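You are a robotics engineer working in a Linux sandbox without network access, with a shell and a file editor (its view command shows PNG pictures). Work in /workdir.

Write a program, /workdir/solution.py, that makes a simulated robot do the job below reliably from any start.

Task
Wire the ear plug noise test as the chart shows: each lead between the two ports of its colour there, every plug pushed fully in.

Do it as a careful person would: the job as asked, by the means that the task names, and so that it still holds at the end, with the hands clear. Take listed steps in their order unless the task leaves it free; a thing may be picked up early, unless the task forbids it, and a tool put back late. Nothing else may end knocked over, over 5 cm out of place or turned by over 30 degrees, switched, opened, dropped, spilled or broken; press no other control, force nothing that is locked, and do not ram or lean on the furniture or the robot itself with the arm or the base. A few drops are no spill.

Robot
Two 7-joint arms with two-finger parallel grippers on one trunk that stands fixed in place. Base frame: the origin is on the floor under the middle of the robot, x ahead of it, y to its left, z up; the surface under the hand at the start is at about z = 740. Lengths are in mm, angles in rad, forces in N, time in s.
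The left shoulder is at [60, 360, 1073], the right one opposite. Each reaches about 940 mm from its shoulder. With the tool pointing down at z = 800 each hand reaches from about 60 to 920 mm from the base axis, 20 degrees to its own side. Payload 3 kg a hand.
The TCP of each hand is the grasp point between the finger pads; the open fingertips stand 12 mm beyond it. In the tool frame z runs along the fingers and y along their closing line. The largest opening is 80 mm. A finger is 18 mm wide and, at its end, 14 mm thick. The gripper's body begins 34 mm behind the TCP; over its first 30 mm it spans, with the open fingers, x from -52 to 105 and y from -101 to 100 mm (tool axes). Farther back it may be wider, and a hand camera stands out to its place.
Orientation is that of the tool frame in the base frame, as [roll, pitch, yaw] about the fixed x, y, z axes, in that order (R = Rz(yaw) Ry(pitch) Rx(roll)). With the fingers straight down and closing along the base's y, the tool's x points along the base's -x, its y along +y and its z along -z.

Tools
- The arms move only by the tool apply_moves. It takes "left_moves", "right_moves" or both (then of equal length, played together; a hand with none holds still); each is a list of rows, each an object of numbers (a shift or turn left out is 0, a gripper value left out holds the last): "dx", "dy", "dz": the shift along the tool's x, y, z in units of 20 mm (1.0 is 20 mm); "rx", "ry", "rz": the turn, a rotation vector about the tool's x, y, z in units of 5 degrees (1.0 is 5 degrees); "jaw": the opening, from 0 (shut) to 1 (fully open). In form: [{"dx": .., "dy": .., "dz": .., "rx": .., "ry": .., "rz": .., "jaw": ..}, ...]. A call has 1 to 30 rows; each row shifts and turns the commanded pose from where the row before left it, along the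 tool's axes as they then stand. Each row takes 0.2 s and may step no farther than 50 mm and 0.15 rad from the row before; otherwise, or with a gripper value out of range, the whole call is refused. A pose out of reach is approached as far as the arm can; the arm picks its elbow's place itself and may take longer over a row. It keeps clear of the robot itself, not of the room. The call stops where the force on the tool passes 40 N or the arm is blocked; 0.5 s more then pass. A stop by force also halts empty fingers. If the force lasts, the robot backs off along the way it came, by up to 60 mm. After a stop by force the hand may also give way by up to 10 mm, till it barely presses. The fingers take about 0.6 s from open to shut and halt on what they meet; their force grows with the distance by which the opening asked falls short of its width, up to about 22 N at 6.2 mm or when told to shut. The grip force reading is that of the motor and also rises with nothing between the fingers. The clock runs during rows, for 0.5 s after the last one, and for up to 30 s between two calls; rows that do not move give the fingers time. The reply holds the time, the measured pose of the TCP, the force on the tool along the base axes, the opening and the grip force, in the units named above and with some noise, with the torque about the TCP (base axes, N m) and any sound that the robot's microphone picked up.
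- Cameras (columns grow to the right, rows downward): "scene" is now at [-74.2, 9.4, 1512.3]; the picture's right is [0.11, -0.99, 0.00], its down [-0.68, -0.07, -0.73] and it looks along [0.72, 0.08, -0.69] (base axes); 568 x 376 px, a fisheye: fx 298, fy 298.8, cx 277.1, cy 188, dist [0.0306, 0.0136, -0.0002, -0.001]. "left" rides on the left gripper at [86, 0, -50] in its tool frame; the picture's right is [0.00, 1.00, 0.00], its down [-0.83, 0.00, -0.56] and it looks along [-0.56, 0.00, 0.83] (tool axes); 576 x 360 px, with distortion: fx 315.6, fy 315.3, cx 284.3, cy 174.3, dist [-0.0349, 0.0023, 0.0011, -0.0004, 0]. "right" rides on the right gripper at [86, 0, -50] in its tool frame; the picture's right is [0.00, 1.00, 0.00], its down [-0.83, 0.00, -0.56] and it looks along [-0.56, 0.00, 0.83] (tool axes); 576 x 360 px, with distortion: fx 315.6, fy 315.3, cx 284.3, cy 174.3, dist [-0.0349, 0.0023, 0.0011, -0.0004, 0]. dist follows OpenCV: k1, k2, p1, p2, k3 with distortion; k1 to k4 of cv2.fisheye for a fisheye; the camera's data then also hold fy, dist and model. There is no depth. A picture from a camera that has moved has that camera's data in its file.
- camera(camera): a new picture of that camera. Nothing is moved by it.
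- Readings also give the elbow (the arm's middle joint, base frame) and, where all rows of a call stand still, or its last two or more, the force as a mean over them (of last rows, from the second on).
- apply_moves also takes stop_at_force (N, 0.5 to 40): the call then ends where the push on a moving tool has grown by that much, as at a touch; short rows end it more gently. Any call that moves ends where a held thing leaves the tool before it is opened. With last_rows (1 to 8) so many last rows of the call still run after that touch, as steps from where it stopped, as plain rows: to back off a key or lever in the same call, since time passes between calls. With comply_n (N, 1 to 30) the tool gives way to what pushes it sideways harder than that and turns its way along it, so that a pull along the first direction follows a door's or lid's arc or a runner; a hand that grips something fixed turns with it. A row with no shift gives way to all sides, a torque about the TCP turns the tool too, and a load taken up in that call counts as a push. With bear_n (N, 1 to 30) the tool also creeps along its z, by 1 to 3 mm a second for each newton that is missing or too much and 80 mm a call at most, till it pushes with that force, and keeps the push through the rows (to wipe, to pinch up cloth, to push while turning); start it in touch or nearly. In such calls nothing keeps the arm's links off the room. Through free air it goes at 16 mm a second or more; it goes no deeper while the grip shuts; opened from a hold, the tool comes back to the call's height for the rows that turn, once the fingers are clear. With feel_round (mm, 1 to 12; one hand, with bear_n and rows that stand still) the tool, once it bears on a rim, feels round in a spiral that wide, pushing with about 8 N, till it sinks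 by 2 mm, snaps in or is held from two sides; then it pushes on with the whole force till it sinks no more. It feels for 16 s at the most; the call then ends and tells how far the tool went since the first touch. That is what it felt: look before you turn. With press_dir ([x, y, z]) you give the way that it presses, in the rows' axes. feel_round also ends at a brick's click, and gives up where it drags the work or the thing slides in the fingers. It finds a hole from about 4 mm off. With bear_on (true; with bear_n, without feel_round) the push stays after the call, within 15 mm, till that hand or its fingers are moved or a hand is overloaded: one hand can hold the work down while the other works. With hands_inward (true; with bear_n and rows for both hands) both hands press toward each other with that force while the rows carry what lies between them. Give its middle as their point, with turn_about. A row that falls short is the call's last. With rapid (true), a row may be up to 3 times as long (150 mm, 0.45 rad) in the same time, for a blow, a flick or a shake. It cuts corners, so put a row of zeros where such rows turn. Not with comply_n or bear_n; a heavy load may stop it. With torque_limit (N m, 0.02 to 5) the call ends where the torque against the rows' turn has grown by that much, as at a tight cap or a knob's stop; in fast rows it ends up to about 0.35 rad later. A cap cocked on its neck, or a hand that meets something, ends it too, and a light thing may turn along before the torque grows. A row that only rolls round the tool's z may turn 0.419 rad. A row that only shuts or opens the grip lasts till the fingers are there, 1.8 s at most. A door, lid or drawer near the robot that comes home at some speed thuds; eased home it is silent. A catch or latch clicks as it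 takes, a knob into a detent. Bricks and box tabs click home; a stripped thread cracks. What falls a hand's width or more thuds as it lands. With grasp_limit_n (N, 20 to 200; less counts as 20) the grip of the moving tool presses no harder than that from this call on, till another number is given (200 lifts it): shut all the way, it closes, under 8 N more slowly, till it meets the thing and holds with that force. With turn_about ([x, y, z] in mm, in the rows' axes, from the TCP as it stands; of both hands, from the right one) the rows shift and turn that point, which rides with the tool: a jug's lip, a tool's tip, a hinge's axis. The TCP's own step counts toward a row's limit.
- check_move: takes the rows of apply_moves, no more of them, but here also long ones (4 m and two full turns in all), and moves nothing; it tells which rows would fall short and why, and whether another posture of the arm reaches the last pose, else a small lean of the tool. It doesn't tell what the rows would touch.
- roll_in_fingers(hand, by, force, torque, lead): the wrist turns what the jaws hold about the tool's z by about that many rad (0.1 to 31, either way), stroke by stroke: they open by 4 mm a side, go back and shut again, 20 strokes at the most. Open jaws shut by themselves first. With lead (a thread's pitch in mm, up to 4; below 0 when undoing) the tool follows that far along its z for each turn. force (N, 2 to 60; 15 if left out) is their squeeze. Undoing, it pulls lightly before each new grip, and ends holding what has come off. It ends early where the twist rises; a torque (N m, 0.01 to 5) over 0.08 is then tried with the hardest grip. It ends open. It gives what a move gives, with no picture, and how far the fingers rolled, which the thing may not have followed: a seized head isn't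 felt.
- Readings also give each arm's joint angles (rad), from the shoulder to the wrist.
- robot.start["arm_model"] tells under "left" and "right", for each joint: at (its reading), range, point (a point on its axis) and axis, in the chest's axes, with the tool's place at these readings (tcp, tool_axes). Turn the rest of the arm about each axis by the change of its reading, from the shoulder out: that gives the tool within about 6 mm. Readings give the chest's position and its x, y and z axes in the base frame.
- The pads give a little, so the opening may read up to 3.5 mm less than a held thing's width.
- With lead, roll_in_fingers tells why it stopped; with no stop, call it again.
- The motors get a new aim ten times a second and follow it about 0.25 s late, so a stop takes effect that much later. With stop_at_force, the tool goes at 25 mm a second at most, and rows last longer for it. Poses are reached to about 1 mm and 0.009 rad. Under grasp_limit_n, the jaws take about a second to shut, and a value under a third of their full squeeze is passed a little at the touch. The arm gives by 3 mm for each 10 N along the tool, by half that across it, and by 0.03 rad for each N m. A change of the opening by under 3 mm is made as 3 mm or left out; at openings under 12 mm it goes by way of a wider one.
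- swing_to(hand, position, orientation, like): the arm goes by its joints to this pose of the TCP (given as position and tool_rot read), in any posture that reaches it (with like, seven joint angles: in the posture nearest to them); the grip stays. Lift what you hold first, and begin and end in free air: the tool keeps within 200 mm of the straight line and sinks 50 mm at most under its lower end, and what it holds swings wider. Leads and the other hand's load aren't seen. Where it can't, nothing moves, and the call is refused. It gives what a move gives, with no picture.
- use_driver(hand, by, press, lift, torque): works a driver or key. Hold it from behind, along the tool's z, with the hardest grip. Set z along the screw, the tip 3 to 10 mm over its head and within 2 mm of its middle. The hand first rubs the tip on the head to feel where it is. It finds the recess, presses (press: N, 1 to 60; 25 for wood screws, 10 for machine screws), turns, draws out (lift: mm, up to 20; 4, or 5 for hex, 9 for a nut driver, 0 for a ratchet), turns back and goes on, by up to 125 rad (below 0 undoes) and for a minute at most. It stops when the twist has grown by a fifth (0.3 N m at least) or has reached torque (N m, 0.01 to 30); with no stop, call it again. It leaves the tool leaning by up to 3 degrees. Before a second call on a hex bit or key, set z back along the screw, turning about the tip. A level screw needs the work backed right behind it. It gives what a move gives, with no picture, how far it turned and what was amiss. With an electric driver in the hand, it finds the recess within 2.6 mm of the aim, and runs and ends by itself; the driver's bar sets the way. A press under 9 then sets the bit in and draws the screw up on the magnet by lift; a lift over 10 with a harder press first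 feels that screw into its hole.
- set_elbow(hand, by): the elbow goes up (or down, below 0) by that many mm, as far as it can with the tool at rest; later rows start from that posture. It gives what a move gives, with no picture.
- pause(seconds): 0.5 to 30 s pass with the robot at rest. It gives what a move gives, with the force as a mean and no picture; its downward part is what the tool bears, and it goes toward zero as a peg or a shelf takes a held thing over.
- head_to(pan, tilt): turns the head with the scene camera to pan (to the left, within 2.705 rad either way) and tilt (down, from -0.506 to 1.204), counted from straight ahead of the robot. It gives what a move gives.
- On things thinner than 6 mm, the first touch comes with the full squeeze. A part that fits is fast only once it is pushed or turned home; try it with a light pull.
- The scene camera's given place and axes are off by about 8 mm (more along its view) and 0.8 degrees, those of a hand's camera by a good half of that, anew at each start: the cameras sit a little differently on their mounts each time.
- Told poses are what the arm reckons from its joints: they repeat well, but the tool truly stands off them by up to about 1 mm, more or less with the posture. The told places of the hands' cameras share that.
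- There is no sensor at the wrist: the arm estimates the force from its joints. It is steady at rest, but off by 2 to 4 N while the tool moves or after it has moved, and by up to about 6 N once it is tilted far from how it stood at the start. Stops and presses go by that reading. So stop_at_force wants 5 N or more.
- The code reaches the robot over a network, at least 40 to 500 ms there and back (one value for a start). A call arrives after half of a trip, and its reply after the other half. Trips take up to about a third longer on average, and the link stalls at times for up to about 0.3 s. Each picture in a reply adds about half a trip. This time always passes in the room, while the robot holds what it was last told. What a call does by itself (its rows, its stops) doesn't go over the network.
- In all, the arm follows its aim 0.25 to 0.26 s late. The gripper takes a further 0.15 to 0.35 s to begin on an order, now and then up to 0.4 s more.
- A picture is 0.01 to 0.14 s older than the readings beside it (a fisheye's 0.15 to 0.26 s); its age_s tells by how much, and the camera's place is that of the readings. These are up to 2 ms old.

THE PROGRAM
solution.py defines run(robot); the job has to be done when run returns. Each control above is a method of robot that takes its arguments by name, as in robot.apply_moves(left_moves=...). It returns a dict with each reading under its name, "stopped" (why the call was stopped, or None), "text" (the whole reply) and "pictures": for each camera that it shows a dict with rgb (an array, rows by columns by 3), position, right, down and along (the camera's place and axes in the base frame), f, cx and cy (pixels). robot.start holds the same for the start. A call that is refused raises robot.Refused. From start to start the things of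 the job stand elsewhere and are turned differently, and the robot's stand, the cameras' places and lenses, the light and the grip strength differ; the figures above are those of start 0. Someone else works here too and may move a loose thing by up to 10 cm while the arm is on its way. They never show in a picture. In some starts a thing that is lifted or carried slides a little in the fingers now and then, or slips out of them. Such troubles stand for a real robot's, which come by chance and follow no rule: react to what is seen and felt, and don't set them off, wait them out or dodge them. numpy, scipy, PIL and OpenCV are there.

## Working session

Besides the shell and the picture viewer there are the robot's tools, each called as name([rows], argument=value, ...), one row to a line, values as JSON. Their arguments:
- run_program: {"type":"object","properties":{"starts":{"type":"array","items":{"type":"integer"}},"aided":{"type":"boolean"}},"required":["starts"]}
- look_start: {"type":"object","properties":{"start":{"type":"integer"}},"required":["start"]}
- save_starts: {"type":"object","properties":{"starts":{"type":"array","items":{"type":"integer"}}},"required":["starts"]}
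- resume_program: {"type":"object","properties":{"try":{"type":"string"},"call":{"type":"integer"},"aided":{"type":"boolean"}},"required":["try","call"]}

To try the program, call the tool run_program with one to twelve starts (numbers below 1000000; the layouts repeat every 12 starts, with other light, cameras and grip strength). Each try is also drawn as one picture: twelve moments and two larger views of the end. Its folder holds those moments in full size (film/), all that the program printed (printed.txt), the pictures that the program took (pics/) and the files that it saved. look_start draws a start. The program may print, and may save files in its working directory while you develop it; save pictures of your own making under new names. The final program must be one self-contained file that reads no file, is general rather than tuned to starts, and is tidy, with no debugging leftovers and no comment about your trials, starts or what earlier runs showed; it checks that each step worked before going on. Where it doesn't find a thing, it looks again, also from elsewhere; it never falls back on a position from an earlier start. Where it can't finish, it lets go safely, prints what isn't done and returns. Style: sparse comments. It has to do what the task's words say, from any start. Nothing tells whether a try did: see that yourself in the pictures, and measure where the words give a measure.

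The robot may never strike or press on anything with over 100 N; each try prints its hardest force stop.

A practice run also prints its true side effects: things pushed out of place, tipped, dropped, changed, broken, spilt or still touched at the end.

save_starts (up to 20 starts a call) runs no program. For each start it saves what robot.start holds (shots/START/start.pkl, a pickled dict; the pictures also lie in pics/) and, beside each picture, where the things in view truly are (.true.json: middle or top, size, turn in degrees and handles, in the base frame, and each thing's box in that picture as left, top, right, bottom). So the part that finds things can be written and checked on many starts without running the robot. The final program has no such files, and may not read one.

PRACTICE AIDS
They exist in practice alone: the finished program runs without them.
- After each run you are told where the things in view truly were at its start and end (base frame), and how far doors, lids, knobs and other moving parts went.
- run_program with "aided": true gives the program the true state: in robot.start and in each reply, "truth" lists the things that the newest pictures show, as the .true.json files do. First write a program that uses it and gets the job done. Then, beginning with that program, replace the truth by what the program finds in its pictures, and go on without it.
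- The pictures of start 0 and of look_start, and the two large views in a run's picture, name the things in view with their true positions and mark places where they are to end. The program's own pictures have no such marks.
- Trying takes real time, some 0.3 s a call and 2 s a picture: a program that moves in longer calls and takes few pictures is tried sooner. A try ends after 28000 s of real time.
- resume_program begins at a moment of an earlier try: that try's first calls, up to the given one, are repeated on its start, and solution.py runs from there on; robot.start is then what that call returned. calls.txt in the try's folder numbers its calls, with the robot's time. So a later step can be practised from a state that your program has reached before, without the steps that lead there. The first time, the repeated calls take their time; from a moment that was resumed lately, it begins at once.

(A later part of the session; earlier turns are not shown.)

```bash
cd /workdir; sed -n 110,281p src/e_map.py
```

```text
                warped.append(cv2.warpAffine(layer, warp, layer.shape[::-1], flags=cv2.INTER_LINEAR | cv2.WARP_INVERSE_MAP))
            matches.append(np.sort(warped, 0)[-2])
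        return np.max(matches, 0)

    def cell(self, points):
        return np.stack([self.bench.left(points), self.bench.out(points)], -1) - self.corner

    def at(self, image, points):
        return lookup(image, self.cell(points))

    def draw(self, mask, points):
        cv2.fillConvexPoly(mask, cv2.convexHull(np.round(self.cell(points)).astype(np.int32)), 1)

    def hidden(self, view):
        mask = np.zeros(self.points.shape[:2], np.uint8)
        for block in self.bench.blocks():
            rays = block.corners() - view.eye
            self.draw(mask, view.eye + rays * ((TABLE - view.eye[2]) / np.minimum(rays[:, 2], -20))[:, None])
        return cv2.dilate(mask, np.ones((5, 5), np.uint8)) > 0

    def footprint(self, plugs):
        mask = np.zeros(self.points.shape[:2], np.uint8)
        for plug in plugs:
            kind = self.bench.pair(plug.colour)[0].kind
            for back, front, half in ((-BODY / 2, BODY / 2, kind.radius), (-BODY / 2 - RELIEF, BODY / 2 + kind.pin, 3.5)):
                self.draw(mask, lattice(plug.middle, heading(plug.deg), [back, front],
                                        heading(plug.deg + 90), [-half, half]).reshape(-1, 3))
        return mask > 0

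    def trail(self, points, width):
        mask = np.zeros(self.seen.shape, np.uint8)
        return cv2.polylines(mask, [np.round(self.cell(points)).astype(np.int32)], False, 1, width) > 0

    def coloured(self, colour):
        labels, _ = ndimage.label(self.tints[colour] > 0.24, np.ones((3, 3)))
        return (np.bincount(labels.ravel()) > 25)[labels] & (labels > 0)

    def cells_of(self, colour):
        plugs = [p for p in self.plugs if p.colour == colour]
        return np.any([self.coloured(colour), self.footprint(plugs)] + [self.trail(p.cable, 2) for p in plugs], 0)

    def attached(self, colour):
        """Points of a wired lead, without stray specks of its colour."""
        labels, _ = ndimage.label(self.gaps[colour] < 12)
        return self.points[(self.gaps[colour] == 0) & (np.bincount(labels.ravel())[labels] > 2000)]

    @staticmethod
    def gap_to(mask):
        return np.minimum(cv2.distanceTransform((~mask).astype(np.uint8), cv2.DIST_L2, 5), 500)

    def gap_to_plugs(self, but=None):
        return self.gap_to(self.footprint([p for p in self.plugs if but is None or p.middle is not but.middle]))

    def gap_to_hull(self, points):
        mask = np.zeros(self.seen.shape, np.uint8)
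        self.draw(mask, points)
        return self.gap_to(mask > 0)

    def gap_to_loops(self, colour):
        """Distance from the wired leads that this one is too short to be linked with, and from what they enclose."""
        return np.min([np.full(self.seen.shape, 500, np.float32)]
                      + [gap for k, gap in self.loops.items() if self.bench.span(k, colour) > 130], 0)

    def enclosed(self, plug):
        """How many points of a plug's cable lie in or behind such a loop: they must be drawn out from under it."""
        inside = self.at(self.gap_to_loops(plug.colour), np.vstack([plug.middle, plug.cable[:55]])) < 2
        return inside.nonzero()[0].max() + 1 if inside.any() else 0

    def gap(self, but=None):
        """Distance of each cell from the nearest lead, leaving out the one of colour `but`."""
        return np.min([g for colour, g in self.gaps.items() if colour != but], 0)

    def limits(self):
        """The least and the greatest (left, out) for laying a plug: somewhat beyond the leads, but short of the table's edges."""
        cells = self.cell(np.vstack([self.lead(p.colour) for p in self.plugs] + [s.out(60) for s in self.bench.sockets]))
        (near, inner), (far, outer) = cells.min(0).astype(int), cells.max(0).astype(int)
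        shades = np.array([view.sample(view.log, self.points) for view in self.sources])

        def steps(axis):
            contrast = np.abs(ndimage.correlate1d(shades, np.repeat([0.25, 0, -0.25], [4, 9, 4]), axis))
            return np.where(self.seen, np.take_along_axis(contrast, self.source[None], 0)[0], 1)

        def room(profile, most):
            return np.argmax(np.append(profile[10:most], 1) > 0.25)

        front, ends = np.percentile(steps(1)[:, near:far], 70, 1), np.percentile(steps(2)[inner + 40:outer], 70, 0)
        return (self.corner + (near - room(ends[near::-1], 70), inner),
                self.corner + (far + room(ends[far:], 150), outer + room(front[outer:], 70)))

    def with_arches(self, colours):
        """The map as it will be once these leads hang from their sockets."""
        table = copy(self)
        table.bench, table.gaps, table.loops = deepcopy(self.bench), dict(self.gaps), dict(self.loops)
        for colour in colours:
            arch = self.bench.arch(colour)
            band = self.trail(arch, 20)
            table.gaps[colour] = np.minimum(self.gaps.get(colour, np.inf), self.gap_to(band))
            table.gap_busy, table.loops[colour] = np.minimum(table.gap_busy, table.gaps[colour]), self.gap_to_hull(arch)
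            table.gap_aloft = np.minimum(table.gap_aloft, self.gap_to(band & (self.bench.out(self.points) < 135)))
            for socket in table.bench.pair(colour):
                socket.filled = True
        return table

    def without(self, colour):
        table = copy(self)
        table.plugs = [p for p in self.plugs if p.colour != colour]
        table.gaps = {k: gap for k, gap in self.gaps.items() if k != colour}
        return table

    def mate(self, plug):
        return next((p for p in self.plugs if p.colour == plug.colour and p.middle is not plug.middle), None)

    def lead(self, colour):
        """Points of a loose lead, 1 mm apart."""
        cables = [np.vstack([p.middle, p.cable[:75]]) for p in self.plugs if p.colour == colour]
        return np.vstack([c[:-1] + f * np.diff(c, axis=0) for c in cables for f in (0, 0.25, 0.5, 0.75)])

    def lies_on(self, top, colour):
        points = self.lead(colour)
        return (self.at(self.tints[top], points) > np.maximum(self.at(self.tints[colour], points), 0.25)).sum() >= 3

    def hangs_at(self, colour):
        """Where a lead with a plug out of sight runs over the table's edge, or None."""
        known = sum(p.colour == colour and p.score > 0 for p in self.plugs) + sum(s.filled for s in self.bench.pair(colour))
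        points = self.points[self.coloured(colour) & (np.abs(self.bench.margin(self.points) + 11) < 3)]
        return points[len(points) // 2] if known < 2 and len(points) > 8 else None

    def find_plugs(self, colour):
        pair = self.bench.pair(colour)
        rows, cols = peaks(cv2.GaussianBlur(np.clip(self.tints[colour] / 0.6, 0, 1), (0, 0), 4.5), 21, 0.42)
        found = []
        for r, k in zip(rows[:7], cols[:7]):
            if self.seen[r, k]:
                found.append(fit_plug(self.sources[self.source[r, k]], colour, self.points[r, k], pair[0].kind.radius))
        plugs = []
        for middle, deg, score in sorted(found, key=lambda f: -f[2]):
            if score > 0.42 and self.bench.margin(middle) > -22 and all(np.linalg.norm(middle - p.middle) > 11 for p in plugs):
                plugs.append(Plug(colour, middle, deg, score, self.trace(colour, middle, deg)))
        seated = [s for s in pair if s.filled]
        if len(plugs) + len(seated) == 1:
            plugs += self.hidden_plug(colour, [plugs[0].middle] * 2 if plugs else [seated[0].out(50), seated[0].out(90)])
        return plugs[:len(pair) - len(seated)]

    def hidden_plug(self, colour, start):
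        """Follows a lead from its known end as far as it shows; gives a list of the plug supposed to be there."""
        shown = self.coloured(colour)
        way, disc = self.gap_to(shown) < 9, cv2.getStructuringElement(cv2.MORPH_ELLIPSE, (9, 9))
        front = reached = self.trail(np.array(start), 50) & way
        length = 0
        while front.any():
            last, front = front, (cv2.dilate(reached.astype(np.uint8), disc) > 0) & way & ~reached
            reached, length = reached | front, length + 4
        if length < 60:
            return []
        cable = self.points[shown & reached]
        end = cable[np.linalg.norm(cable - self.points[last][0], axis=1).argmin()]
        deg = bearing(end - cable[np.linalg.norm(cable - end, axis=1) < 25].mean(0))
        cable = self.trace(colour, end + (BODY / 2 + RELIEF) * heading(deg), deg)
        return [Plug(colour, end, deg, 0, cable[8:], max(CABLE_LENGTH - 30 - length, 0))] if len(cable) > 14 else []

    def trace(self, colour, middle, deg):
        """Points of the cable, 4 mm apart, from the end of a plug's relief on."""
        image = cv2.GaussianBlur(np.minimum(self.tints[colour], 0.8), (0, 0), 1.0)
        deg, turns, ahead = deg + 180, np.arange(-30, 31, 2.0), np.arange(3.0, 16.0, 2.0)
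        path, blind = [at_height(middle + (BODY / 2 + RELIEF) * heading(deg), TABLE + CABLE_RADIUS)], 0
        while len(path) < CABLE_LENGTH / 4 and blind < 6:
            support = self.at(image, path[-1] + heading(deg + turns)[:, None] * ahead[:, None]).mean(1)
            best = np.argmax(support - 0.002 * np.abs(turns))
            deg += turns[best]
            path.append(path[-1] + 4 * heading(deg))
            blind = 0 if self.at(image, path[-1]) > 0.15 else blind + 1
        return np.array(path[:len(path) - blind])
```

```bash
cd /workdir; ls; wc -l src/*.py; cat dev/build.py; cat dev/ed.py
```

```text
dev
log.txt
old
pics
runs
shots
solution.py
src
start0
  157 src/a_geom.py
   48 src/b_sock.py
  100 src/c_row.py
   93 src/d_bench.py
  281 src/e_map.py
   18 src/f_chart.py
  195 src/g_hand.py
  227 src/h_plan.py
  693 src/i_job.py
 1812 total
import glob,sys,re,pickle
import numpy as np
src=''.join(open(f).read() for f in sorted(glob.glob('/workdir/src/*.py')))
if 'final' in sys.argv: src=''.join(l for l in src.splitlines(True) if '#DBG' not in l)
if 'resume' in sys.argv:
    run,n=sys.argv[2],int(sys.argv[3]); r=glob.glob('/workdir/runs/%s*'%run)[0]
    st=pickle.load(open(glob.glob(r+'/map%02d*.pkl'%n)[0],'rb'))
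    mount=st.get('mount'); mount=eval(re.findall(r'mount (\[.*\])',open(r+'/log.txt').read())[-1]) if mount is None else mount.tolist()
    fs=[f for f in sorted(glob.glob(r+'/pics/*.png'),key=lambda f:int(f.split('/')[-1].split('_')[0])) if not f.split('/')[-1].startswith('000')]
    print('resume',r.split('/')[-1],'at call',fs[st['views'][2]-1].split('/')[-1])
    src=src.replace('        self.prepare()\n','        restore(self)\n')+'''
def restore(job):
    job.mount[:] = %r; b = job.bench = Bench(np.array(%r), %r); job.hand.stay()
    for d, (f, deg) in zip(b.devices, %r): d.face, d.deg = np.array(f), deg
    for s, (c, f, h) in zip(b.sockets, %r): s.colour, s.filled, s.home = c, f, h
    b.limits = tuple(np.array(x) for x in %r)
'''%(mount,st['middle'].tolist(),float(st['deg']),[(f.tolist(),float(d)) for f,d in st['devices']],[(c,bool(f),bool(h)) for c,f,h in st['sockets']],[x.tolist() for x in st['limits']])
if 'resume' in sys.argv and len(sys.argv)>4: src=src.replace('ROUNDS = 40','ROUNDS = '+sys.argv[4])
compile(src,'solution.py','exec')
open('/workdir/solution.py','w').write(src); print(len(src.splitlines()),'lines')
def sub(f,a,b,n=1):
    s=open(f).read(); assert s.count(a)>=1,(f,a); assert n!=1 or s.count(a)==1,(f,a,s.count(a)); open(f,'w').write(s.replace(a,b))
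def between(f,start,end,new):
    s=open(f).read(); i=s.index(start); j=s.index(end,i) if end else len(s); open(f,'w').write(s[:i]+new+s[j:])
A,E,D,G,H,J='src/a_geom.py','src/e_map.py','src/d_bench.py','src/g_hand.py','src/h_plan.py','src/i_job.py'
```

```bash
cd /workdir; cat src/i_job.py
```

```text
ROUNDS = 40
MOST_SLIDE = 42.0
# How far to the left of a socket's place and how far above it the pin tries for the hole, in this order.
POKES = ((0, 0), (0, -2.5), (0, 2.5), (0, -5), *((side, lift) for lift in (-1.2, 1.2, -3.7) for side in (2.2, -2.2)), (0, 5), (0, -7.5))


class Job:
    def __init__(self, robot):
        self.robot, self.hand = robot, Hand(robot, "left")
        self.mount = np.zeros(6)
        self.bench = self.table = None
        self.failures, self.presses, self.hauls, self.tried = Counter(), Counter(), Counter(), defaultdict(list)
        self.order, self.lost = [], None

    def picture(self, camera="left"):
        pic = self.robot.camera(camera=camera)["pictures"][camera]
        self.shots = getattr(self, 'shots', 0) + 1; log('  picture', self.shots, camera, quiet=True)  #DBG
        pic['n'] = self.shots  #DBG
        return View(pic, self.mount if camera == "left" else np.zeros(6))

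    def clear_way(self, *poses):
        shares = np.linspace(0, 1, 12)
        for a, b in zip(poses, poses[1:]):
            degs = wrist_turn(a.deg) + shares * (wrist_turn(b.deg) - wrist_turn(a.deg))
            places = a.place + np.outer(shares, b.place - a.place)
            if clearance(self.bench, places, degs, a.tilt + shares * (b.tilt - a.tilt), 80).min() < 25:
                return False
        return True

    def pass_to(self, goal, opening=None):
        """Takes the empty hand to a pose, over the devices if the straight way isn't clear."""
        here, way = self.hand.pose, []
        if here.place[2] < TABLE + 100:
            here = shifted(here, UP * (TABLE + 100 - here.place[2]))
            self.hand.go(here)
        if not self.clear_way(here, goal):
            way = [p._replace(place=at_height(p.place, max(p.place[2], TABLE + 200))) for p in (here, goal)]
        self.hand.go(*way, goal, opening=opening)

    def free_air(self, pose):
        place = self.bench.point(self.bench.left(pose.place), max(self.bench.out(pose.place), 165), TABLE + 230)
        return Pose(place, pose.deg, min(pose.tilt, 20.0))

    def swing_over(self, goal, rolled=False):
        """Takes the empty hand up into free air and from there to a pose in a fresh posture."""
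        hand = self.hand
        if hand.place[2] < TABLE + 200:
            up = hand.pose._replace(place=at_height(hand.place, max(hand.place[2], TABLE + 115)))
            with suppress(Setback):
                hand.go(up, self.free_air(up))
        if not (hand.place[2] > TABLE + 135 and hand.swing(goal, rolled)):
            self.pass_to(goal)

    def travel(self, goal, opening=None):
        try:
            self.pass_to(goal, opening)
        except Setback:
            log('  STALL in travel')  #DBG
            self.swing_over(self.free_air(goal))
            self.pass_to(goal, opening)

    def look(self, pose, opening=None):
        self.travel(pose, opening)
        return self.picture()

    def find_leads(self):
        Hand(self.robot, "right").go(Pose(np.array([220.0, -380.0, TABLE + 440]), 0.0, 0.0))
        self.hand.go(Pose(np.array([400.0, 380.0, TABLE + 410]), 0.0, 0.0))
        for pan, tilt in ((0.2, 0.8), (0.0, 0.9), (0.5, 0.8), (-0.4, 0.8)):
            self.robot.head_to(pan=pan, tilt=tilt)
            self.robot.pause(seconds=0.5)
            layout = rough_layout(self.picture("scene"))
            if layout:
                self.bench = Bench(layout[0] + 100 * heading(layout[1]), layout[1])
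                return
        raise Setback("the leads were not found")

    def overview(self, out=170, shift=0):
        """Three pictures from above the leads."""
        bench, views, lefts = self.bench, [], np.array([-220, 0, 220]) + shift
        for left in lefts[::-1] if bench.left(self.hand.place) > 0 else lefts:
            self.swing_over(Pose(bench.point(left, out, TABLE + 280), bench.deg, -12.0))
            views.append(self.picture())
        return views

    def rings(self, view, least):
        found = find_rings(view, self.bench.middle, self.bench.deg, 440, 130, TABLE + SOCKET_HEIGHT)
        return [(view, pixel) for pixel, likeness, score in found if likeness > 0.8 and score > least]

    def find_row(self):
        """Lays the row's line through the sockets, seen from above or else from nearer by; gives the pictures from above."""
        bench, views = self.bench, self.overview()
        sightings = [s for view in views for s in self.rings(view, 0.45)]
        for (back, z), left in product(((165, 165), (115, 185), (215, 150)), (-130, 20, 170)):
            if len(sightings) < 4:
                with suppress(Setback):
                    sightings += self.rings(self.look_into(left, bench.deg, back, z), 0.45)
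        if len(sightings) < 4:
            raise Setback("the devices were not found")
        log('row', len(sightings), bench.out(sighted(sightings)))  #DBG
        bench.middle = bench.point(0, np.median(bench.out(sighted(sightings))), TABLE)
        return views

    def look_into(self, left, deg, back, z):
        return self.look(Pose(self.bench.point(left, 0, TABLE + z) - back * heading(deg), deg, 25.0), 80)

    def find_sockets(self, views):
        """Places the devices; the same sightings tell how the camera sits on the hand."""
        bench, count = self.bench, len(self.bench.sockets)
        close, sightings = [], [s for view in views for s in self.rings(view, 0.72)]
        for swing, back, z in ((20, 125, 125), (-12, 150, 150), (5, 110, 110)):
            for i, left in enumerate(np.linspace(285, -285, 6) * np.sign(bench.left(self.hand.place))):
                with suppress(Setback):
                    close.append(self.look_into(left, bench.deg + swing * (-1) ** i, back, z))
                    sightings = self.rings(close[-1], 0.72) + sightings
            level(sightings, self.mount)
            for _ in range(3):
                groups = sorted(gather(sightings), key=lambda g: -len(g[0]))[:count]
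                groups.sort(key=lambda g: -bench.left(g[1]))
                places = adjust(groups, self.mount) if len(groups) > 5 else []
            log('sockets', [len(g[0]) for g in groups], 'mount', self.mount.round(5).tolist())  #DBG
            if len(places) == count and self.place_devices(dict(zip(bench.sockets, places)), close):
                return bench.align()
        raise Setback("not all sockets were found")

    def find_again(self, device):
        """Looks round the place of a device that was moved for its free sockets."""
        bench, views = self.bench, []
        free = [s for s in device.sockets if not s.filled]
        known = [s.place for s in bench.sockets if s.device is not device]
        for side, swing in ((0, 0), (-70, 20), (70, -20), (-130, 0), (130, 0), (0, 30), (0, -30)):
            views.append(self.look_into(bench.left(device.face) + side, bench.deg + swing, 165, 165))
            groups = [g for g in gather([s for view in views for s in self.rings(view, 0.65)])
                      if np.linalg.norm(np.subtract(known, g[1]), axis=1).min() > 15
                      and np.linalg.norm(g[1] - device.face) < device.width / 2 + 110]
            if len(views) > 2 and len(groups) == len(free):
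                places = adjust(sorted(groups, key=lambda g: -bench.left(g[1])))
                if self.place_devices(dict(zip(free, places)), views):
                    return
        # Cables may hide some of the sockets; those that show are taken for the nearest known ones.
        near = {s: g for s, g in product(free, groups) if np.linalg.norm(g[1] - s.place) < 25}
        if near and self.place_devices(dict(zip(near, adjust(list(near.values())))), views):
            return
        raise Setback(f"the {device.name} was not found again")

    def place_devices(self, places, views):
        poses = {}
        for device in {s.device for s in places}:
            sockets = [s for s in device.sockets if s in places]
            found, offsets = np.array([places[s] for s in sockets]), np.array([s.offset for s in sockets], float)
            if len(sockets) > 1:
                deg = bearing(found[0] - found[-1]) - 90
            else:
                middle = found[0] - offsets[0] * heading(self.bench.deg + 90)
                deg = face_bearing(views, middle, device.width, self.bench.deg)
            faces = found - np.outer(offsets, heading(deg + 90))
            if np.abs(faces - faces.mean(0)).max() > 2.5 or abs(faces[0, 2] - TABLE - SOCKET_HEIGHT) > 3:
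                return False
            poses[device] = faces.mean(0), deg
        for device, pose in poses.items():
            device.face, device.deg = pose
            log(' ', device.name, device.face, '%.1f' % device.deg)  #DBG
        return True

    def find_colours(self):
        for left, z, tilt in ((-20, 270, 52.0), (60, 290, 48.0), (-90, 290, 48.0), (0, 330, 42.0)):
            colours = read_chart(self.look(Pose(self.bench.point(left, 130, TABLE + z), self.bench.deg, tilt), 80), self.bench)
            if colours:
                for socket, colour in zip(self.bench.sockets, colours):
                    socket.colour = colour
                return
        raise Setback("the chart could not be read")

    def back_up(self, device):
        """Slides a device against the rail behind the row, so that it can't give way to a plug.

        The fingertips push by turns at its outermost free sockets until it stands firm twice in a row."""
        hand, bench, inward = self.hand, self.bench, heading(self.bench.deg)
        free = [s for s in device.sockets if not s.filled]
        ends = sorted({free[0], free[-1]}, key=lambda s: -bench.out(s.place))
        touches = [Pose(at_height(s.place - 15 * inward, TABLE + 49), bench.deg, 45.0) for s in ends]
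        depths, firm, away = np.zeros(len(ends)), 0, 70 * UP - 45 * inward
        self.swing_over(shifted(touches[0], 170 * UP - 110 * inward), rolled=bench.left(device.face) < 0)
        self.travel(shifted(touches[0], away), 22)
        for stroke in range(12):
            i, back = stroke % len(ends), depths.min() - 11
            start = shifted(touches[i], back * inward)
            hand.go(shifted(start, 12 * UP), start, step=30)
            hand.feel((min(depths[i] + 20, MOST_SLIDE) - back) * inward, 21 + 5 * firm, step=1.5)
            depth = (hand.place - touches[i].place) @ inward
            log('  push back', ends[i].name, 'by %.1f' % depth, bool(hand.reply['stopped']))  #DBG
            firm, depths[i] = (firm + 1) * (depth < depths[i] + 2), depth
            hand.go(shifted(start, 12 * UP), step=20)
            if firm == 2:
                break
        hand.go(shifted(hand.pose, away))

    def prepare(self):
        self.find_leads()
        self.find_sockets(self.find_row())
        self.find_colours()
        for device in sorted(self.bench.devices, key=lambda d: -d.height):
            with suppress(Setback):
                self.back_up(device)
        self.find_sockets(self.overview())

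    def survey(self, **where):
        bench, views = self.bench, self.overview(**where)
        self.inspect(views)
        self.table = TableMap(bench, views)
        if bench.limits is None and self.table.plugs:
            bench.limits = self.table.limits()
            log('limits', bench.limits)  #DBG

    def sight(self, view, socket):
        """How far from its known place a picture shows an empty socket, or None if it shows none there."""
        deg = socket.device.deg
        for pixel, likeness, _ in find_rings(view, socket.place, deg, 14, 22, socket.place[2]):
            off = view.on_plane(pixel, socket.place, heading(deg))[0] - socket.place
            log('  ring off left %.2f up %.2f like %.2f score %.2f' % (off @ heading(deg + 90), off[2], likeness, _))  #DBG
            if likeness > 0.75 and np.linalg.norm(off) < 4:
                return off
        return None

    def inspect(self, views):
        """Checks that the plugs that were put in are still there, and how deep."""
        for socket in [s for s in self.bench.sockets if s.filled]:
            fits = [fit_seated(v, socket) for v in views if v.shows(socket.out(BODY), 15)]
            (off, score), empty = max(fits, key=lambda f: f[1], default=(np.zeros(3), 0)), False
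            log('  inspect', socket.name, off, '%.2f' % score)  #DBG
            for side in (40, -40):
                if score < 0.42 or off[0] > 0.5:
                    with suppress(Setback):
                        above = socket.out(75) - side * heading(socket.device.deg + 90) + 135 * UP
                        view = self.look(Pose(above, socket.device.deg, 0.0))
                        off, score = fit_seated(view, socket)
                        empty = score < 0.42 and (empty or self.sight(view, socket) is not None)
                        log('  inspect closer', socket.name, off, '%.2f' % score, empty)  #DBG
            if empty or score < 0.3 and not socket.home:
                socket.filled = socket.home = socket.snapped = False
            elif score > 0.3:
                socket.home, socket.plug_off = socket.home and off[0] < (3 if socket.snapped else 1.2), off

    def socket_for(self, plug):
        """The socket on the plug's own side, unless the other one spares dragging the lead's far end."""
        free, mate = [s for s in self.bench.pair(plug.colour) if not s.filled], self.table.mate(plug)
        if not mate:
            return min(free, key=lambda s: np.linalg.norm(s.place - plug.middle))
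        own = free[int(self.bench.left(plug.middle) < self.bench.left(mate.middle))]
        return min(free, key=lambda s: strain(s, mate) + np.linalg.norm(s.place - own.place) / 75)

    def plan(self, plug):
        """A grip on the plug, or else a pinch to move it to a better place, or None."""
        table, tried, earlier = self.table, self.tried[plug.colour], self.order[:self.order.index(plug.colour)]
        goal = self.socket_for(plug).out(120)
        if earlier:
            return plan_fetch(table, table.with_arches(earlier), plug, goal, tried)
        grip = plan_grip(table, plug)
        if grip is not None and not self.hand.can_reach(grip.pose):
            grip = None
        if grip is not None and not times_tried(grip.pose.place, tried, 4):
            return grip
        return plan_fetch(table, table, plug, goal, tried) or grip

    def covers(self, colour):
        return sum(self.table.lies_on(top, colour) for top in {p.colour for p in self.table.plugs} - {colour})

    def turn(self, colour):
        """Leads are wired one at a time: those of the row's middle first, and of equals the innermost and uppermost.

        One that hangs over the edge can't wait; the row's first socket comes last, as its lead would cover the far plugs."""
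        sockets, pair = self.bench.sockets, self.bench.pair(colour)
        free, at_end = [s for s in pair if not s.filled], sockets[0] in pair or sockets[-1] in pair
        depth = self.bench.out(self.table.lead(colour)).mean() + 50 * self.covers(colour)
< truncated lines 277-422 >
... return self.let_go()  #DBG
        self.carry([shifted(hand.pose, 250 * UP), top, down], colour, 0)
        self.let_go()

    def regrip(self, pose):
        """Leans the loose fingers into the grip for a socket, with the plug lying between them."""
        hand = self.hand
        hand.go(shifted(pose, 3 * UP), step=4)
        hand.feel(-5.5 * UP, 6, step=1)
        log('  regrip: off', hand.place - pose.place); self.picture()  #DBG
        if hand.place[2] > pose.place[2] + 2.6:
            raise Setback("the fingers met something above the table")

    def lower(self):
        """Brings what the fingers hold down to the table where they are."""
        hand = self.hand
        low = next((z for z in np.arange(TABLE + 21, hand.place[2], 5)
                    if clearance(self.bench, at_height(hand.place, z), *hand.pose[1:], 30) > 4), hand.place[2])
        if low < hand.place[2] - 3:
            hand.feel((low - hand.place[2]) * UP, 8, step=5)

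    def put_down(self, plug, grip):
        """Lays a held plug on the table, on a free spot if there is one."""
        lay, cost = plan_lay(self.table, plug, grip, self.hand.place, [])
        pose = lay if cost < 6 else grip.pose
        back = shifted(self.hand.pose, -30 * heading(self.hand.pose.deg) * (self.bench.out(self.hand.place) < 100))
        with suppress(Setback):
            self.carry([back] + self.lane(shifted(back, 30 * UP), shifted(pose, 70 * UP), plug.colour), plug.colour)
        self.lower()

    @staticmethod
    def seat_pose(socket, behind=GRIP_BACK, tilt=GRIP_TILT):
        """The hand's pose at which a plug that it holds so far behind the nose is home."""
        return Pose(socket.out(behind) + (fingertip_drop(tilt) - socket.kind.radius) * UP, socket.device.deg, tilt)

    def aim_at(self, socket, seat):
        """Looks at the socket past the held plug; gives the seat pose that makes up for how the plug is held."""
        hand, radius = self.hand, socket.kind.radius
        inward, left, off = heading(seat.deg), heading(seat.deg + 90), None
        for side in (0, 16, -16):
            hand.go(shifted(seat, 30 * UP - 80 * inward + side * left), step=15)
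            view, usual = self.picture(), hand.place - seat.place + socket.out(BODY)
            rear, score = fit_held(view, socket.colour, usual, seat.deg, radius)
            slip = np.array([inward, left, UP]) @ (rear - usual) - 0.4 * UP
            log('  held', slip, '%.2f' % score)  #DBG
            if score < 0.35 or abs(slip[0]) > 13 or not -3.5 < slip[2] < 6.5:
                raise Setback(f"the {socket.colour} plug has slipped in the fingers")
            off = self.sight(view, socket)
            if off is not None:
                break
        slip[0] -= np.clip(slip[0], -2.5, 2.5)
        place = seat.place - slip @ np.array([inward, left, UP]) + (0 if off is None else off)
        # A rear end that sits high was lifted by its cable while the nose lay on the table.
        return Pose(place, seat.deg, seat.tilt + np.degrees(max(slip[2], 0) / BODY))

    def find_hole(self, socket, seat):
        """Feels for the hole with the pin, which ends a few mm deep in it."""
        hand, snaps, inward, left = self.hand, self.hand.snaps, heading(seat.deg), heading(seat.deg + 90)
        hand.tow([shifted(seat, -(socket.kind.pin + 14) * inward)])
        for side, lift in POKES:
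            mouth = shifted(seat, side * left + lift * UP - socket.kind.pin * inward)
            hand.settle(shifted(mouth, -5 * inward))
            touched = hand.feel(min(13, socket.kind.pin + 6.5 - self.short(socket, seat)) * inward, 6, step=1)
            depth = (hand.place - mouth.place) @ inward
            log('  poke', side, lift, 'depth %.1f side %.1f up %.1f' % (depth, (hand.place - mouth.place) @ left, (hand.place - mouth.place)[2]))  #DBG
            if touched and depth < 6 and hand.snaps == snaps:
                hand.feel(7 * inward, 9, step=1)
                touched = (hand.place - mouth.place) @ inward < depth + 1.8
                log('  again depth %.1f' % ((hand.place - mouth.place) @ inward), touched, 'F', np.array([inward, left, UP]) @ hand.read('contact_force'))  #DBG
            if not touched or depth >= 6 or hand.snaps > snaps:
                return
            hand.go(shifted(mouth, -5 * inward))
        self.lost = socket.device
        raise Setback(f"the {socket.colour} plug missed the {socket.name} socket")

    @staticmethod
    def short(socket, seat):
        """How far short of a seat pose the hand has to stop, to keep off a tall face."""
        return (socket.device.height > 100) * max(stand_off(seat.tilt) - (socket.place - seat.place) @ heading(seat.deg), 0)

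    def push(self, socket, seat, snaps):
        """Pushes the held plug on until one more snap is heard, it stands firm or the hand may go no farther.

        The hand gives way to side forces, and rocks a plug that sticks. Gives how far the plug then stands out."""
        hand, inward, short = self.hand, heading(seat.deg), self.short(socket, seat)
        end, pushes = MOST_SLIDE if short < 2 else -short, [30, 26, 22]
        for _ in range(45):
            beyond, force = (hand.place - seat.place) @ inward, hand.read("contact_force")
            log('  push', np.array([inward, heading(seat.deg + 90), UP]) @ (hand.place - seat.place), hand.reply.get('heard') or '', 'F', np.array([inward, heading(seat.deg + 90), UP]) @ force)  #DBG
            if hand.snaps > snaps or beyond > end - 0.7 or not pushes:
                break
            load = -force @ inward
            hand.feel(np.clip(min((pushes[-1] - load) / 4, end - beyond), 0.2, 3) * inward + (force + load * inward) / 5, 30, step=4)
            if hand.snaps == snaps and load > pushes[-1] - 4 and (hand.place - seat.place) @ inward < beyond + 0.5:
                pushes.pop()
                if beyond < -1:
                    log('  rock')  #DBG
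                    hand.rock(socket.place)
        proud = (seat.place - hand.place) @ inward
        hand.feel(hand.place - hand.pose.place + 0.5 * inward, 30, step=4)
        log('  pushed', socket.name, 'snap' * (hand.snaps > snaps), 'slid %.1f short %.1f' % (-proud, short), 'F', np.array([inward, heading(seat.deg + 90), UP]) @ hand.read('contact_force'))  #DBG
        if proud < -5 and not all(s.filled for s in socket.device.sockets):
            self.lost = socket.device
        socket.snapped |= hand.snaps > snaps
        return proud

    def fresh_seat(self, socket, proud, side, turn):
        """The seat pose for a new grip on a plug that stands out, taken low since such a plug droops."""
        place, deg, tilt = self.seat_pose(socket)
        return Pose(place + side * heading(deg + 90) - (3 + max(proud - socket.kind.pin / 2, 0) / 2) * UP, deg + turn, tilt)

    def leave(self, socket):
        hand, inward = self.hand, heading(self.hand.pose.deg)
        hand.grip(2 * socket.kind.radius + 11)
        hand.go(shifted(hand.pose, 28 * UP - 18 * inward), shifted(hand.pose, 70 * UP - 45 * inward), step=15)
        self.picture()  #DBG

    def push_home(self, socket, seat, snaps):
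        """Seats a plug that has entered its socket, taking a new grip on it if the first one doesn't do."""
        hand, width = self.hand, 2 * socket.kind.radius
        socket.filled = True
        proud = self.push(socket, seat, snaps)
        if not socket.snapped and proud > 1:
            seat = self.fresh_seat(socket, proud, (hand.place - socket.place) @ heading(seat.deg + 90), 0)
            hand.grip(width + 9)
            hand.settle(shifted(seat, -(proud + 1.5) * heading(seat.deg)))
            log('  new grip %.1f' % proud); self.picture()  #DBG
            self.take(width, socket.colour)
            self.push(socket, seat, snaps)
        socket.home = socket.snapped
        self.leave(socket)

    def plug_in(self, plug, socket, grip, back):
        """Takes the plug between the fingers to its socket, first drawing it `back`."""
        hand, seat = self.hand, self.seat_pose(socket, grip.overhang + BODY + RELIEF, grip.pose.tilt)
        log('  grip', plug.colour, self.bench.left(grip.pose.place).round(), self.bench.out(grip.pose.place).round(), '%.0f' % grip.pose.deg, 'skew %.0f tilt %d behind %d' % (wrap(grip.pose.deg - plug.deg), grip.pose.tilt, grip.overhang + 40), '->', socket.name, 'back %.0f' % np.linalg.norm(back))  #DBG
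        self.take(grip.width, plug.colour)
        snaps = hand.snaps
        try:
            free = shifted(hand.pose, 6 * UP + back)
            way = self.lane(shifted(free, 74 * UP), shifted(seat, 45 * UP - 80 * heading(seat.deg)), plug.colour)
            self.carry([free] + way, plug.colour)
            seat = self.aim_at(socket, seat)
            if self.short(socket, seat) > 0.7 * socket.kind.pin:
                raise Setback(f"the {plug.colour} plug sits too far back in the fingers")
            self.find_hole(socket, seat)
        except Setback as e:  #DBG
            log('  trouble with plug in hand:', e); self.picture()  #DBG
            if hand.opening > 1:  #DBG
                self.put_down(plug, grip)  #DBG
            raise  #DBG
        except Setback:
            if hand.opening > 1:
                self.put_down(plug, grip)
            raise
        self.push_home(socket, seat, snaps)

    def press_in(self, socket):
        """Goes back to a plug that stands out, and pushes it home and its device against the rail."""
        hand, (proud, side, turn), width = self.hand, socket.plug_off, 2 * socket.kind.radius
        seat = self.fresh_seat(socket, proud + 2.5, side, turn)
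        inward = heading(seat.deg)
        pose = shifted(seat, -(proud + 2.5) * inward)
        log('  press in', socket.name, socket.plug_off)  #DBG
        self.travel(shifted(pose, 70 * UP - 45 * inward), width + 11)
        hand.settle(shifted(pose, 28 * UP - 18 * inward))
        if hand.feel(18 * inward - 28 * UP, 8, step=3):
            raise Setback(f"the fingers met something at the {socket.name} socket")
        snaps = hand.snaps
        self.take(width, socket.colour)
        # A plug that was home already makes no sound; the next pictures tell.
        socket.home = self.push(socket, seat, snaps) < 4 or socket.snapped
        self.leave(socket)

    def let_go(self):
        """Opens the fingers a little, lifts them off whatever they were at, and opens them wide to shed any cable."""
        hand = self.hand
        if hand.opening < 15:
            hand.grip(hand.opening + 10)
        back = -heading(self.bench.deg) * np.clip(70 - self.bench.out(hand.place), 0, 40)
        hand.go(shifted(hand.pose, 0.15 * back + 25 * UP), shifted(hand.pose, back + 55 * UP), step=15)
        hand.grip(80)

    def move(self, plug, hold):
        socket = self.socket_for(plug)
        self.tried[plug.colour].append(hold.pose.place)
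        self.reach_down(hold.pose, hold.opening)
        if not hold.lay:
            self.plug_in(plug, socket, hold, draw_back(self.table, plug))
            return
        self.failures[socket] += 1
        self.fetch(plug, hold)
        if hold.regrip:
            self.regrip(hold.regrip.pose)
            self.plug_in(plug, socket, hold.regrip, 0)
        else:
            self.let_go()

    def step(self):
        """Does the next thing that the pictures call for; tells whether there was any."""
        for socket in self.bench.sockets:
            if socket.filled and not socket.home and self.presses[socket] < 5:
                self.presses[socket] += 1
                self.press_in(socket)
                return True
        for colour in PIGMENTS:
            spot = self.table.hangs_at(colour)
            if spot is not None and anchor(self.bench, colour) is not None and self.hauls[colour] < 6:
                self.hauls[colour] += 1
                self.haul_in(colour, spot)
                return True
        choice = self.choose()
        if choice is None:
            return False
        socket = self.socket_for(choice[0])
        try:
            self.move(*self.look_closer(*choice))
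        except Setback:
            self.failures[socket] += 3
            raise
        return True

    def recover(self, device):
        """Finds a device that has moved, and sets it against the rail again if it came forward."""
        before = [self.bench.out(s.place) for s in device.sockets]
        self.find_again(device)
        if np.max([self.bench.out(s.place) for s in device.sockets] - np.array(before)) > 3:
            self.back_up(device)
            self.find_again(device)

    def work(self):
        self.prepare()
        elsewhere, idle = ({}, {"out": 215, "shift": 60}, {"out": 120, "shift": -60}), 0
        for _ in range(ROUNDS):
            try:
                if self.lost:
                    device, self.lost = self.lost, None
                    self.recover(device)
                self.survey(**elsewhere[idle])
                dump(self, 'survey')  #DBG
                if all(s.home for s in self.bench.sockets):
                    return
                idle = 0 if self.step() else idle + 1
                if idle == len(elsewhere):
                    return
            except Setback as trouble:
                print("Setback:", trouble)
                log('SETBACK', trouble); self.picture()  #DBG
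                with suppress(Setback):
                    self.let_go()
        self.swing_over(self.free_air(self.hand.pose))


def run(robot):
    job = Job(robot)
    try:
        job.work()
    except Setback as trouble:
        print("Gave up:", trouble)
    missing = [s.name for s in job.bench.sockets if not s.home] if job.bench else ["any socket"]
    print("Not done: no plug is seated in " + ", ".join(missing) if missing else "All eight plugs are seated.")
def dump(job, tag, M=None):  #DBG
    M = M or job.table; im = np.zeros(M.points.shape, np.float32)  #DBG
    for i, v in enumerate(M.sources): im[M.source == i] = v.sample(v.rgb, M.points[M.source == i])  #DBG
    im[M.gap_aloft == 0] = 200  #DBG
    im = np.ascontiguousarray(np.clip(im, 0, 255).astype(np.uint8)); I = lambda p: tuple(int(round(x)) for x in M.cell(p))  #DBG
    for p in M.plugs:  #DBG
        cv2.arrowedLine(im, I(p.middle), I(p.middle + 50 * heading(p.deg)), (255, 255, 255), 1)  #DBG
        for q in p.cable[::3]: cv2.circle(im, I(q), 1, (255, 255, 255), -1)  #DBG
    job.dumps = getattr(job, 'dumps', 0) + 1; name = 'map%02d_%s' % (job.dumps, tag); cv2.putText(im, name, (90, 30), 0, 0.7, (255, 0, 255), 2)  #DBG
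    cv2.imwrite(name + '.jpg', im[:340, 80:1000, ::-1]); log('MAP', name, 'clock', job.hand.reply['clock'])  #DBG
    import pickle; b = job.bench; pickle.dump(dict(middle=b.middle, deg=b.deg, devices=[(d.face, d.deg) for d in b.devices], sockets=[(s.colour, s.filled, s.home) for s in b.sockets], views=[v.pic['n'] for v in M.sources], limits=b.limits, tried=dict(job.tried), order=job.order, mount=job.mount), open(name + '.pkl', 'wb'))  #DBG
```

```bash
cd /workdir; sed -n 272,426p src/i_job.py
```

```text
        One that hangs over the edge can't wait; the row's first socket comes last, as its lead would cover the far plugs."""
        sockets, pair = self.bench.sockets, self.bench.pair(colour)
        free, at_end = [s for s in pair if not s.filled], sockets[0] in pair or sockets[-1] in pair
        depth = self.bench.out(self.table.lead(colour)).mean() + 50 * self.covers(colour)
        return self.table.hangs_at(colour) is None, free == sockets[:1], len(free), at_end, [colour] != self.order[:1], depth

    def effort(self, plug, hold):
        """Ranks the holds on a lead's two plugs: the one that is harder to get at goes first, before it is pushed about."""
        bench, socket, mate = self.bench, self.socket_for(plug), self.table.mate(plug)
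        cost = self.failures[socket] + 12 * (socket is bench.sockets[0]) + 15 * (not plug.score and bench.margin(plug.middle) < 0)
        if hold.lay:
            cost += hold.cost / 4 + bench.out(plug.middle) / 50 - 4
        if mate and (hold.regrip or not hold.lay):
            cost += strain(socket, mate) + 6 * (bench.out(mate.middle) < 70)
        return cost

    def choose(self):
        """The plug to go on with and what to do with it; first come those that the next lead would shut in."""
        table = self.table
        log('options', [(p.colour[0], round(float(self.bench.left(p.middle))), round(float(self.bench.out(p.middle))), round(p.deg), int(self.covers(p.colour)), int(table.enclosed(p))) for p in table.plugs])  #DBG
        self.order = sorted({p.colour for p in table.plugs}, key=self.turn)
        for colour in list(self.order):
            options = [(p, self.plan(p)) for p in table.plugs if p.colour == colour]
            options = [option for option in options if option[1] is not None]
            if options:
                best, later = min(options, key=lambda option: self.effort(*option)), table.without(colour).with_arches([colour])
                fetching = best[1].lay and not best[1].regrip
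                for plug in sorted(table.plugs, key=lambda p: self.covers(p.colour)) if table.hangs_at(colour) is None else []:
                    waits = plug.colour == colour or fetching and table.lies_on(colour, plug.colour)
                    if not waits and len(self.tried[plug.colour]) < 5 and shut_in(table, later, plug):
                        hold = self.plan(plug)
                        if hold is not None:
                            return plug, hold
                return best
            self.order.append(self.order.pop(0))
        return None

    def look_closer(self, plug, hold):
        """Looks down on the plug and on where the fingers are to go; gives the plug and the hold on it anew."""
        pose = hold.pose
        spot = (plug.middle + 2 * pose.place) / 3
        for height in range(110, 260, 15):
            above = Pose(at_height(spot + (80 - 0.55 * height) * heading(pose.deg), TABLE + height), pose.deg, 10.0)
            if clearance(self.bench, *above, 80) > 25:
                break
        close = TableMap(self.bench, self.table.views, self.look(above, 80))
        dump(self, 'close', close)  #DBG
        near = [p for p in close.plugs if p.colour == plug.colour and p.score
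                and np.linalg.norm(p.middle - plug.middle) < (12 if plug.score else 60)]
        if near:
            self.table, plug = close, near[0]
        # A plug that is half hidden or lies askew can still be moved by its cable.
        fresh = self.plan(plug if near else plug._replace(score=0))
        if fresh is None or not near and close.at(close.gaps[plug.colour], fresh.pose.place) > 3:
            self.tried[plug.colour].append(pose.place)
            raise Setback(f"the {plug.colour} lead can't be taken where it was meant to be")
        return plug, fresh

    def reach_down(self, pose, opening):
        """Brings the open fingers down to a pose, feeling for the table and for what lies on it."""
        hand = self.hand
        height = next((h for h in range(45, 200, 15) if clearance(self.bench, pose.place + h * UP, *pose[1:], 80) > 25), 200)
        self.travel(shifted(pose, max(height, 90) * UP), opening)
        hand.go(shifted(pose, height * UP))
        if not hand.feel((22 - height) * UP, 9, step=10):
            hand.settle(shifted(pose, 20 * UP))
            hand.feel(-22.5 * UP, 6, step=3, ease=9.6)
        log('  down: off', hand.place - pose.place)  #DBG
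        if hand.place[2] > pose.place[2] + 2.6:
            raise Setback("the fingers met something above the table")
        if pose.place[2] > TABLE + fingertip_drop(pose.tilt) + 1:
            hand.settle(pose._replace(place=at_height(pose.place, max(pose.place[2], hand.place[2] + 0.5))))

    def carry(self, way, colour, slack=CABLE_LENGTH - 65):
        """Follows poses with a lead in hand, cutting corners that its plugged end would not allow."""
        fixed, last, poses = anchor(self.bench, colour), self.hand.pose, []
        for pose in way:
            parts = int(np.linalg.norm(pose.place - last.place) / 25) + 1
            for f in np.arange(1, parts + 1) / parts:
                place = last.place + f * (pose.place - last.place)
                if fixed is not None:
                    tether = max(slack, np.linalg.norm(self.hand.place - fixed))
                    flat = at_height(place - fixed, 0)
                    allowed = np.sqrt(max(tether**2 - (place[2] - fixed[2]) ** 2, 1))
                    place = place - flat * max(0, 1 - allowed / (np.linalg.norm(flat) + 1e-6))
                poses.append(Pose(place, wrist_turn(last.deg) + f * (wrist_turn(pose.deg) - wrist_turn(last.deg)),
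                                  last.tilt + f * (pose.tilt - last.tilt)))
            last = pose
        self.hand.tow(poses + way[-1:])

    def lane(self, start, goal, colour):
        """Poses from `start` to `goal` that keep off the faces and go round the leads already in place."""
        bench = self.bench
        ends = bench.left(start.place), bench.left(goal.place)
        passed = sum(s.filled and s.colour != colour and min(ends) < bench.left(s.place) < max(ends) for s in bench.sockets)
        least = (180 if passed else 125) + max(bench.out(d.face) for d in bench.devices)
        way = [p._replace(place=bench.point(bench.left(p.place), max(least, bench.out(p.place)), p.place[2])) for p in (start, goal)]
        fixed = anchor(bench, colour)
        if fixed is not None and passed > 2 and abs(ends[0] - bench.left(fixed)) > 130:
            wide = bench.left(fixed) + np.clip(ends[0] - bench.left(fixed), -130, 130)
            way.insert(1, start._replace(place=bench.point(wide, 310, start.place[2])))
        return [start, *way, goal]

    def take(self, width, colour):
        if not -3.6 < self.hand.grip(0) - width < 0.8:
            raise Setback(f"the {colour} lead is not in the fingers")

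    def fetch(self, plug, pinch):
        """Lifts a plug and lays it where it can be gripped for its socket; the fingers end loose around it."""
        hand, bench, lay, overhang = self.hand, self.bench, pinch.lay, max(pinch.overhang, 0)
        d = lay.deg + 180 * (not pinch.forward); q = lay.place + (pinch.overhang + 25) * heading(d); log('  lay', plug.colour, 'at (%.0f, %.0f, %.0f)' % (bench.left(q), bench.out(q), wrap(d)), 'regrip' * bool(pinch.regrip))  #DBG
        log('  pinch', bench.left(pinch.pose.place).round(), bench.out(pinch.pose.place).round(), 'deg %.0f tilt %d open %.0f over %d fwd %s cost %.1f' % (pinch.pose[1:] + pinch[2:6]))  #DBG
        self.take(pinch.width, plug.colour)
        if pinch.regrip:
            lay = lay._replace(place=at_height(lay.place, pinch.pose.place[2] + 1.5))
        hanging = overhang + RELIEF + BODY + self.socket_for(plug).kind.pin
        height = min(35 + hanging * (0.45 + overhang / 250), 150)
        if anchor(bench, plug.colour) is not None:
            height = min(height, 0.6 * (CABLE_LENGTH - overhang - 65))
        ahead = heading(lay.deg + 180 * (not pinch.forward)) * (0.45 * overhang + 10)
        way = self.lane(shifted(hand.pose, height * UP), shifted(lay, ahead + height * UP), plug.colour)
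        try:
            self.carry(way + [shifted(lay, 0.25 * ahead + 22 * UP)], plug.colour, CABLE_LENGTH - overhang - 55)
        except Setback:
            self.lower()
            raise
        self.picture()  #DBG
        hand.feel(lay.place - hand.pose.place, 8, step=5)
        hand.grip(pinch.width + 10)

    def haul_in(self, colour, spot):
        """Takes a lead just below the table's edge, over which its free end hangs, and swings that end up onto the table."""
        hand, bench, fixed = self.hand, self.bench, anchor(self.bench, colour)
        deg = bench.deg + 90 * (bench.margin(spot + heading(bench.deg)) < bench.margin(spot) + 0.5)
        above = Pose(at_height(spot, TABLE + 30), deg, 10.0)
        self.travel(shifted(above, 70 * UP), 70)
        self.picture()  #DBG
        for beyond in range(16 + 5 * (self.hauls[colour] % 3), 56, 7):
            hand.go(shifted(above, -beyond * heading(deg)))
            if not hand.feel(-60 * UP, 7, step=5):
                break
        log('  haul', colour, bench.left(spot).round(), 'beyond', beyond, 'z', hand.place[2] - TABLE); self.picture()  #DBG
        if hand.place[2] > TABLE - 10 or hand.grip(0) < 1:
            raise Setback(f"the {colour} lead was not caught at the table's edge")
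        side, root = (1 if bench.left(fixed) < 50 else -1), bench.left(fixed)
        top = Pose(bench.point(root + 120 * side, 90, TABLE + 220), bench.deg - 70 * side, 0.0)
        down = Pose(bench.point(root + 90 * side, 195, TABLE + 60), top.deg, 0.0)
        self.carry([shifted(hand.pose, 250 * UP), top], colour, 0)  #DBG
        self.picture(); self.picture('scene'); self.carry([down], colour, 0); self.picture(); self.picture('scene')  #DBG
        return self.let_go()  #DBG
        self.carry([shifted(hand.pose, 250 * UP), top, down], colour, 0)
        self.let_go()

    def regrip(self, pose):
```

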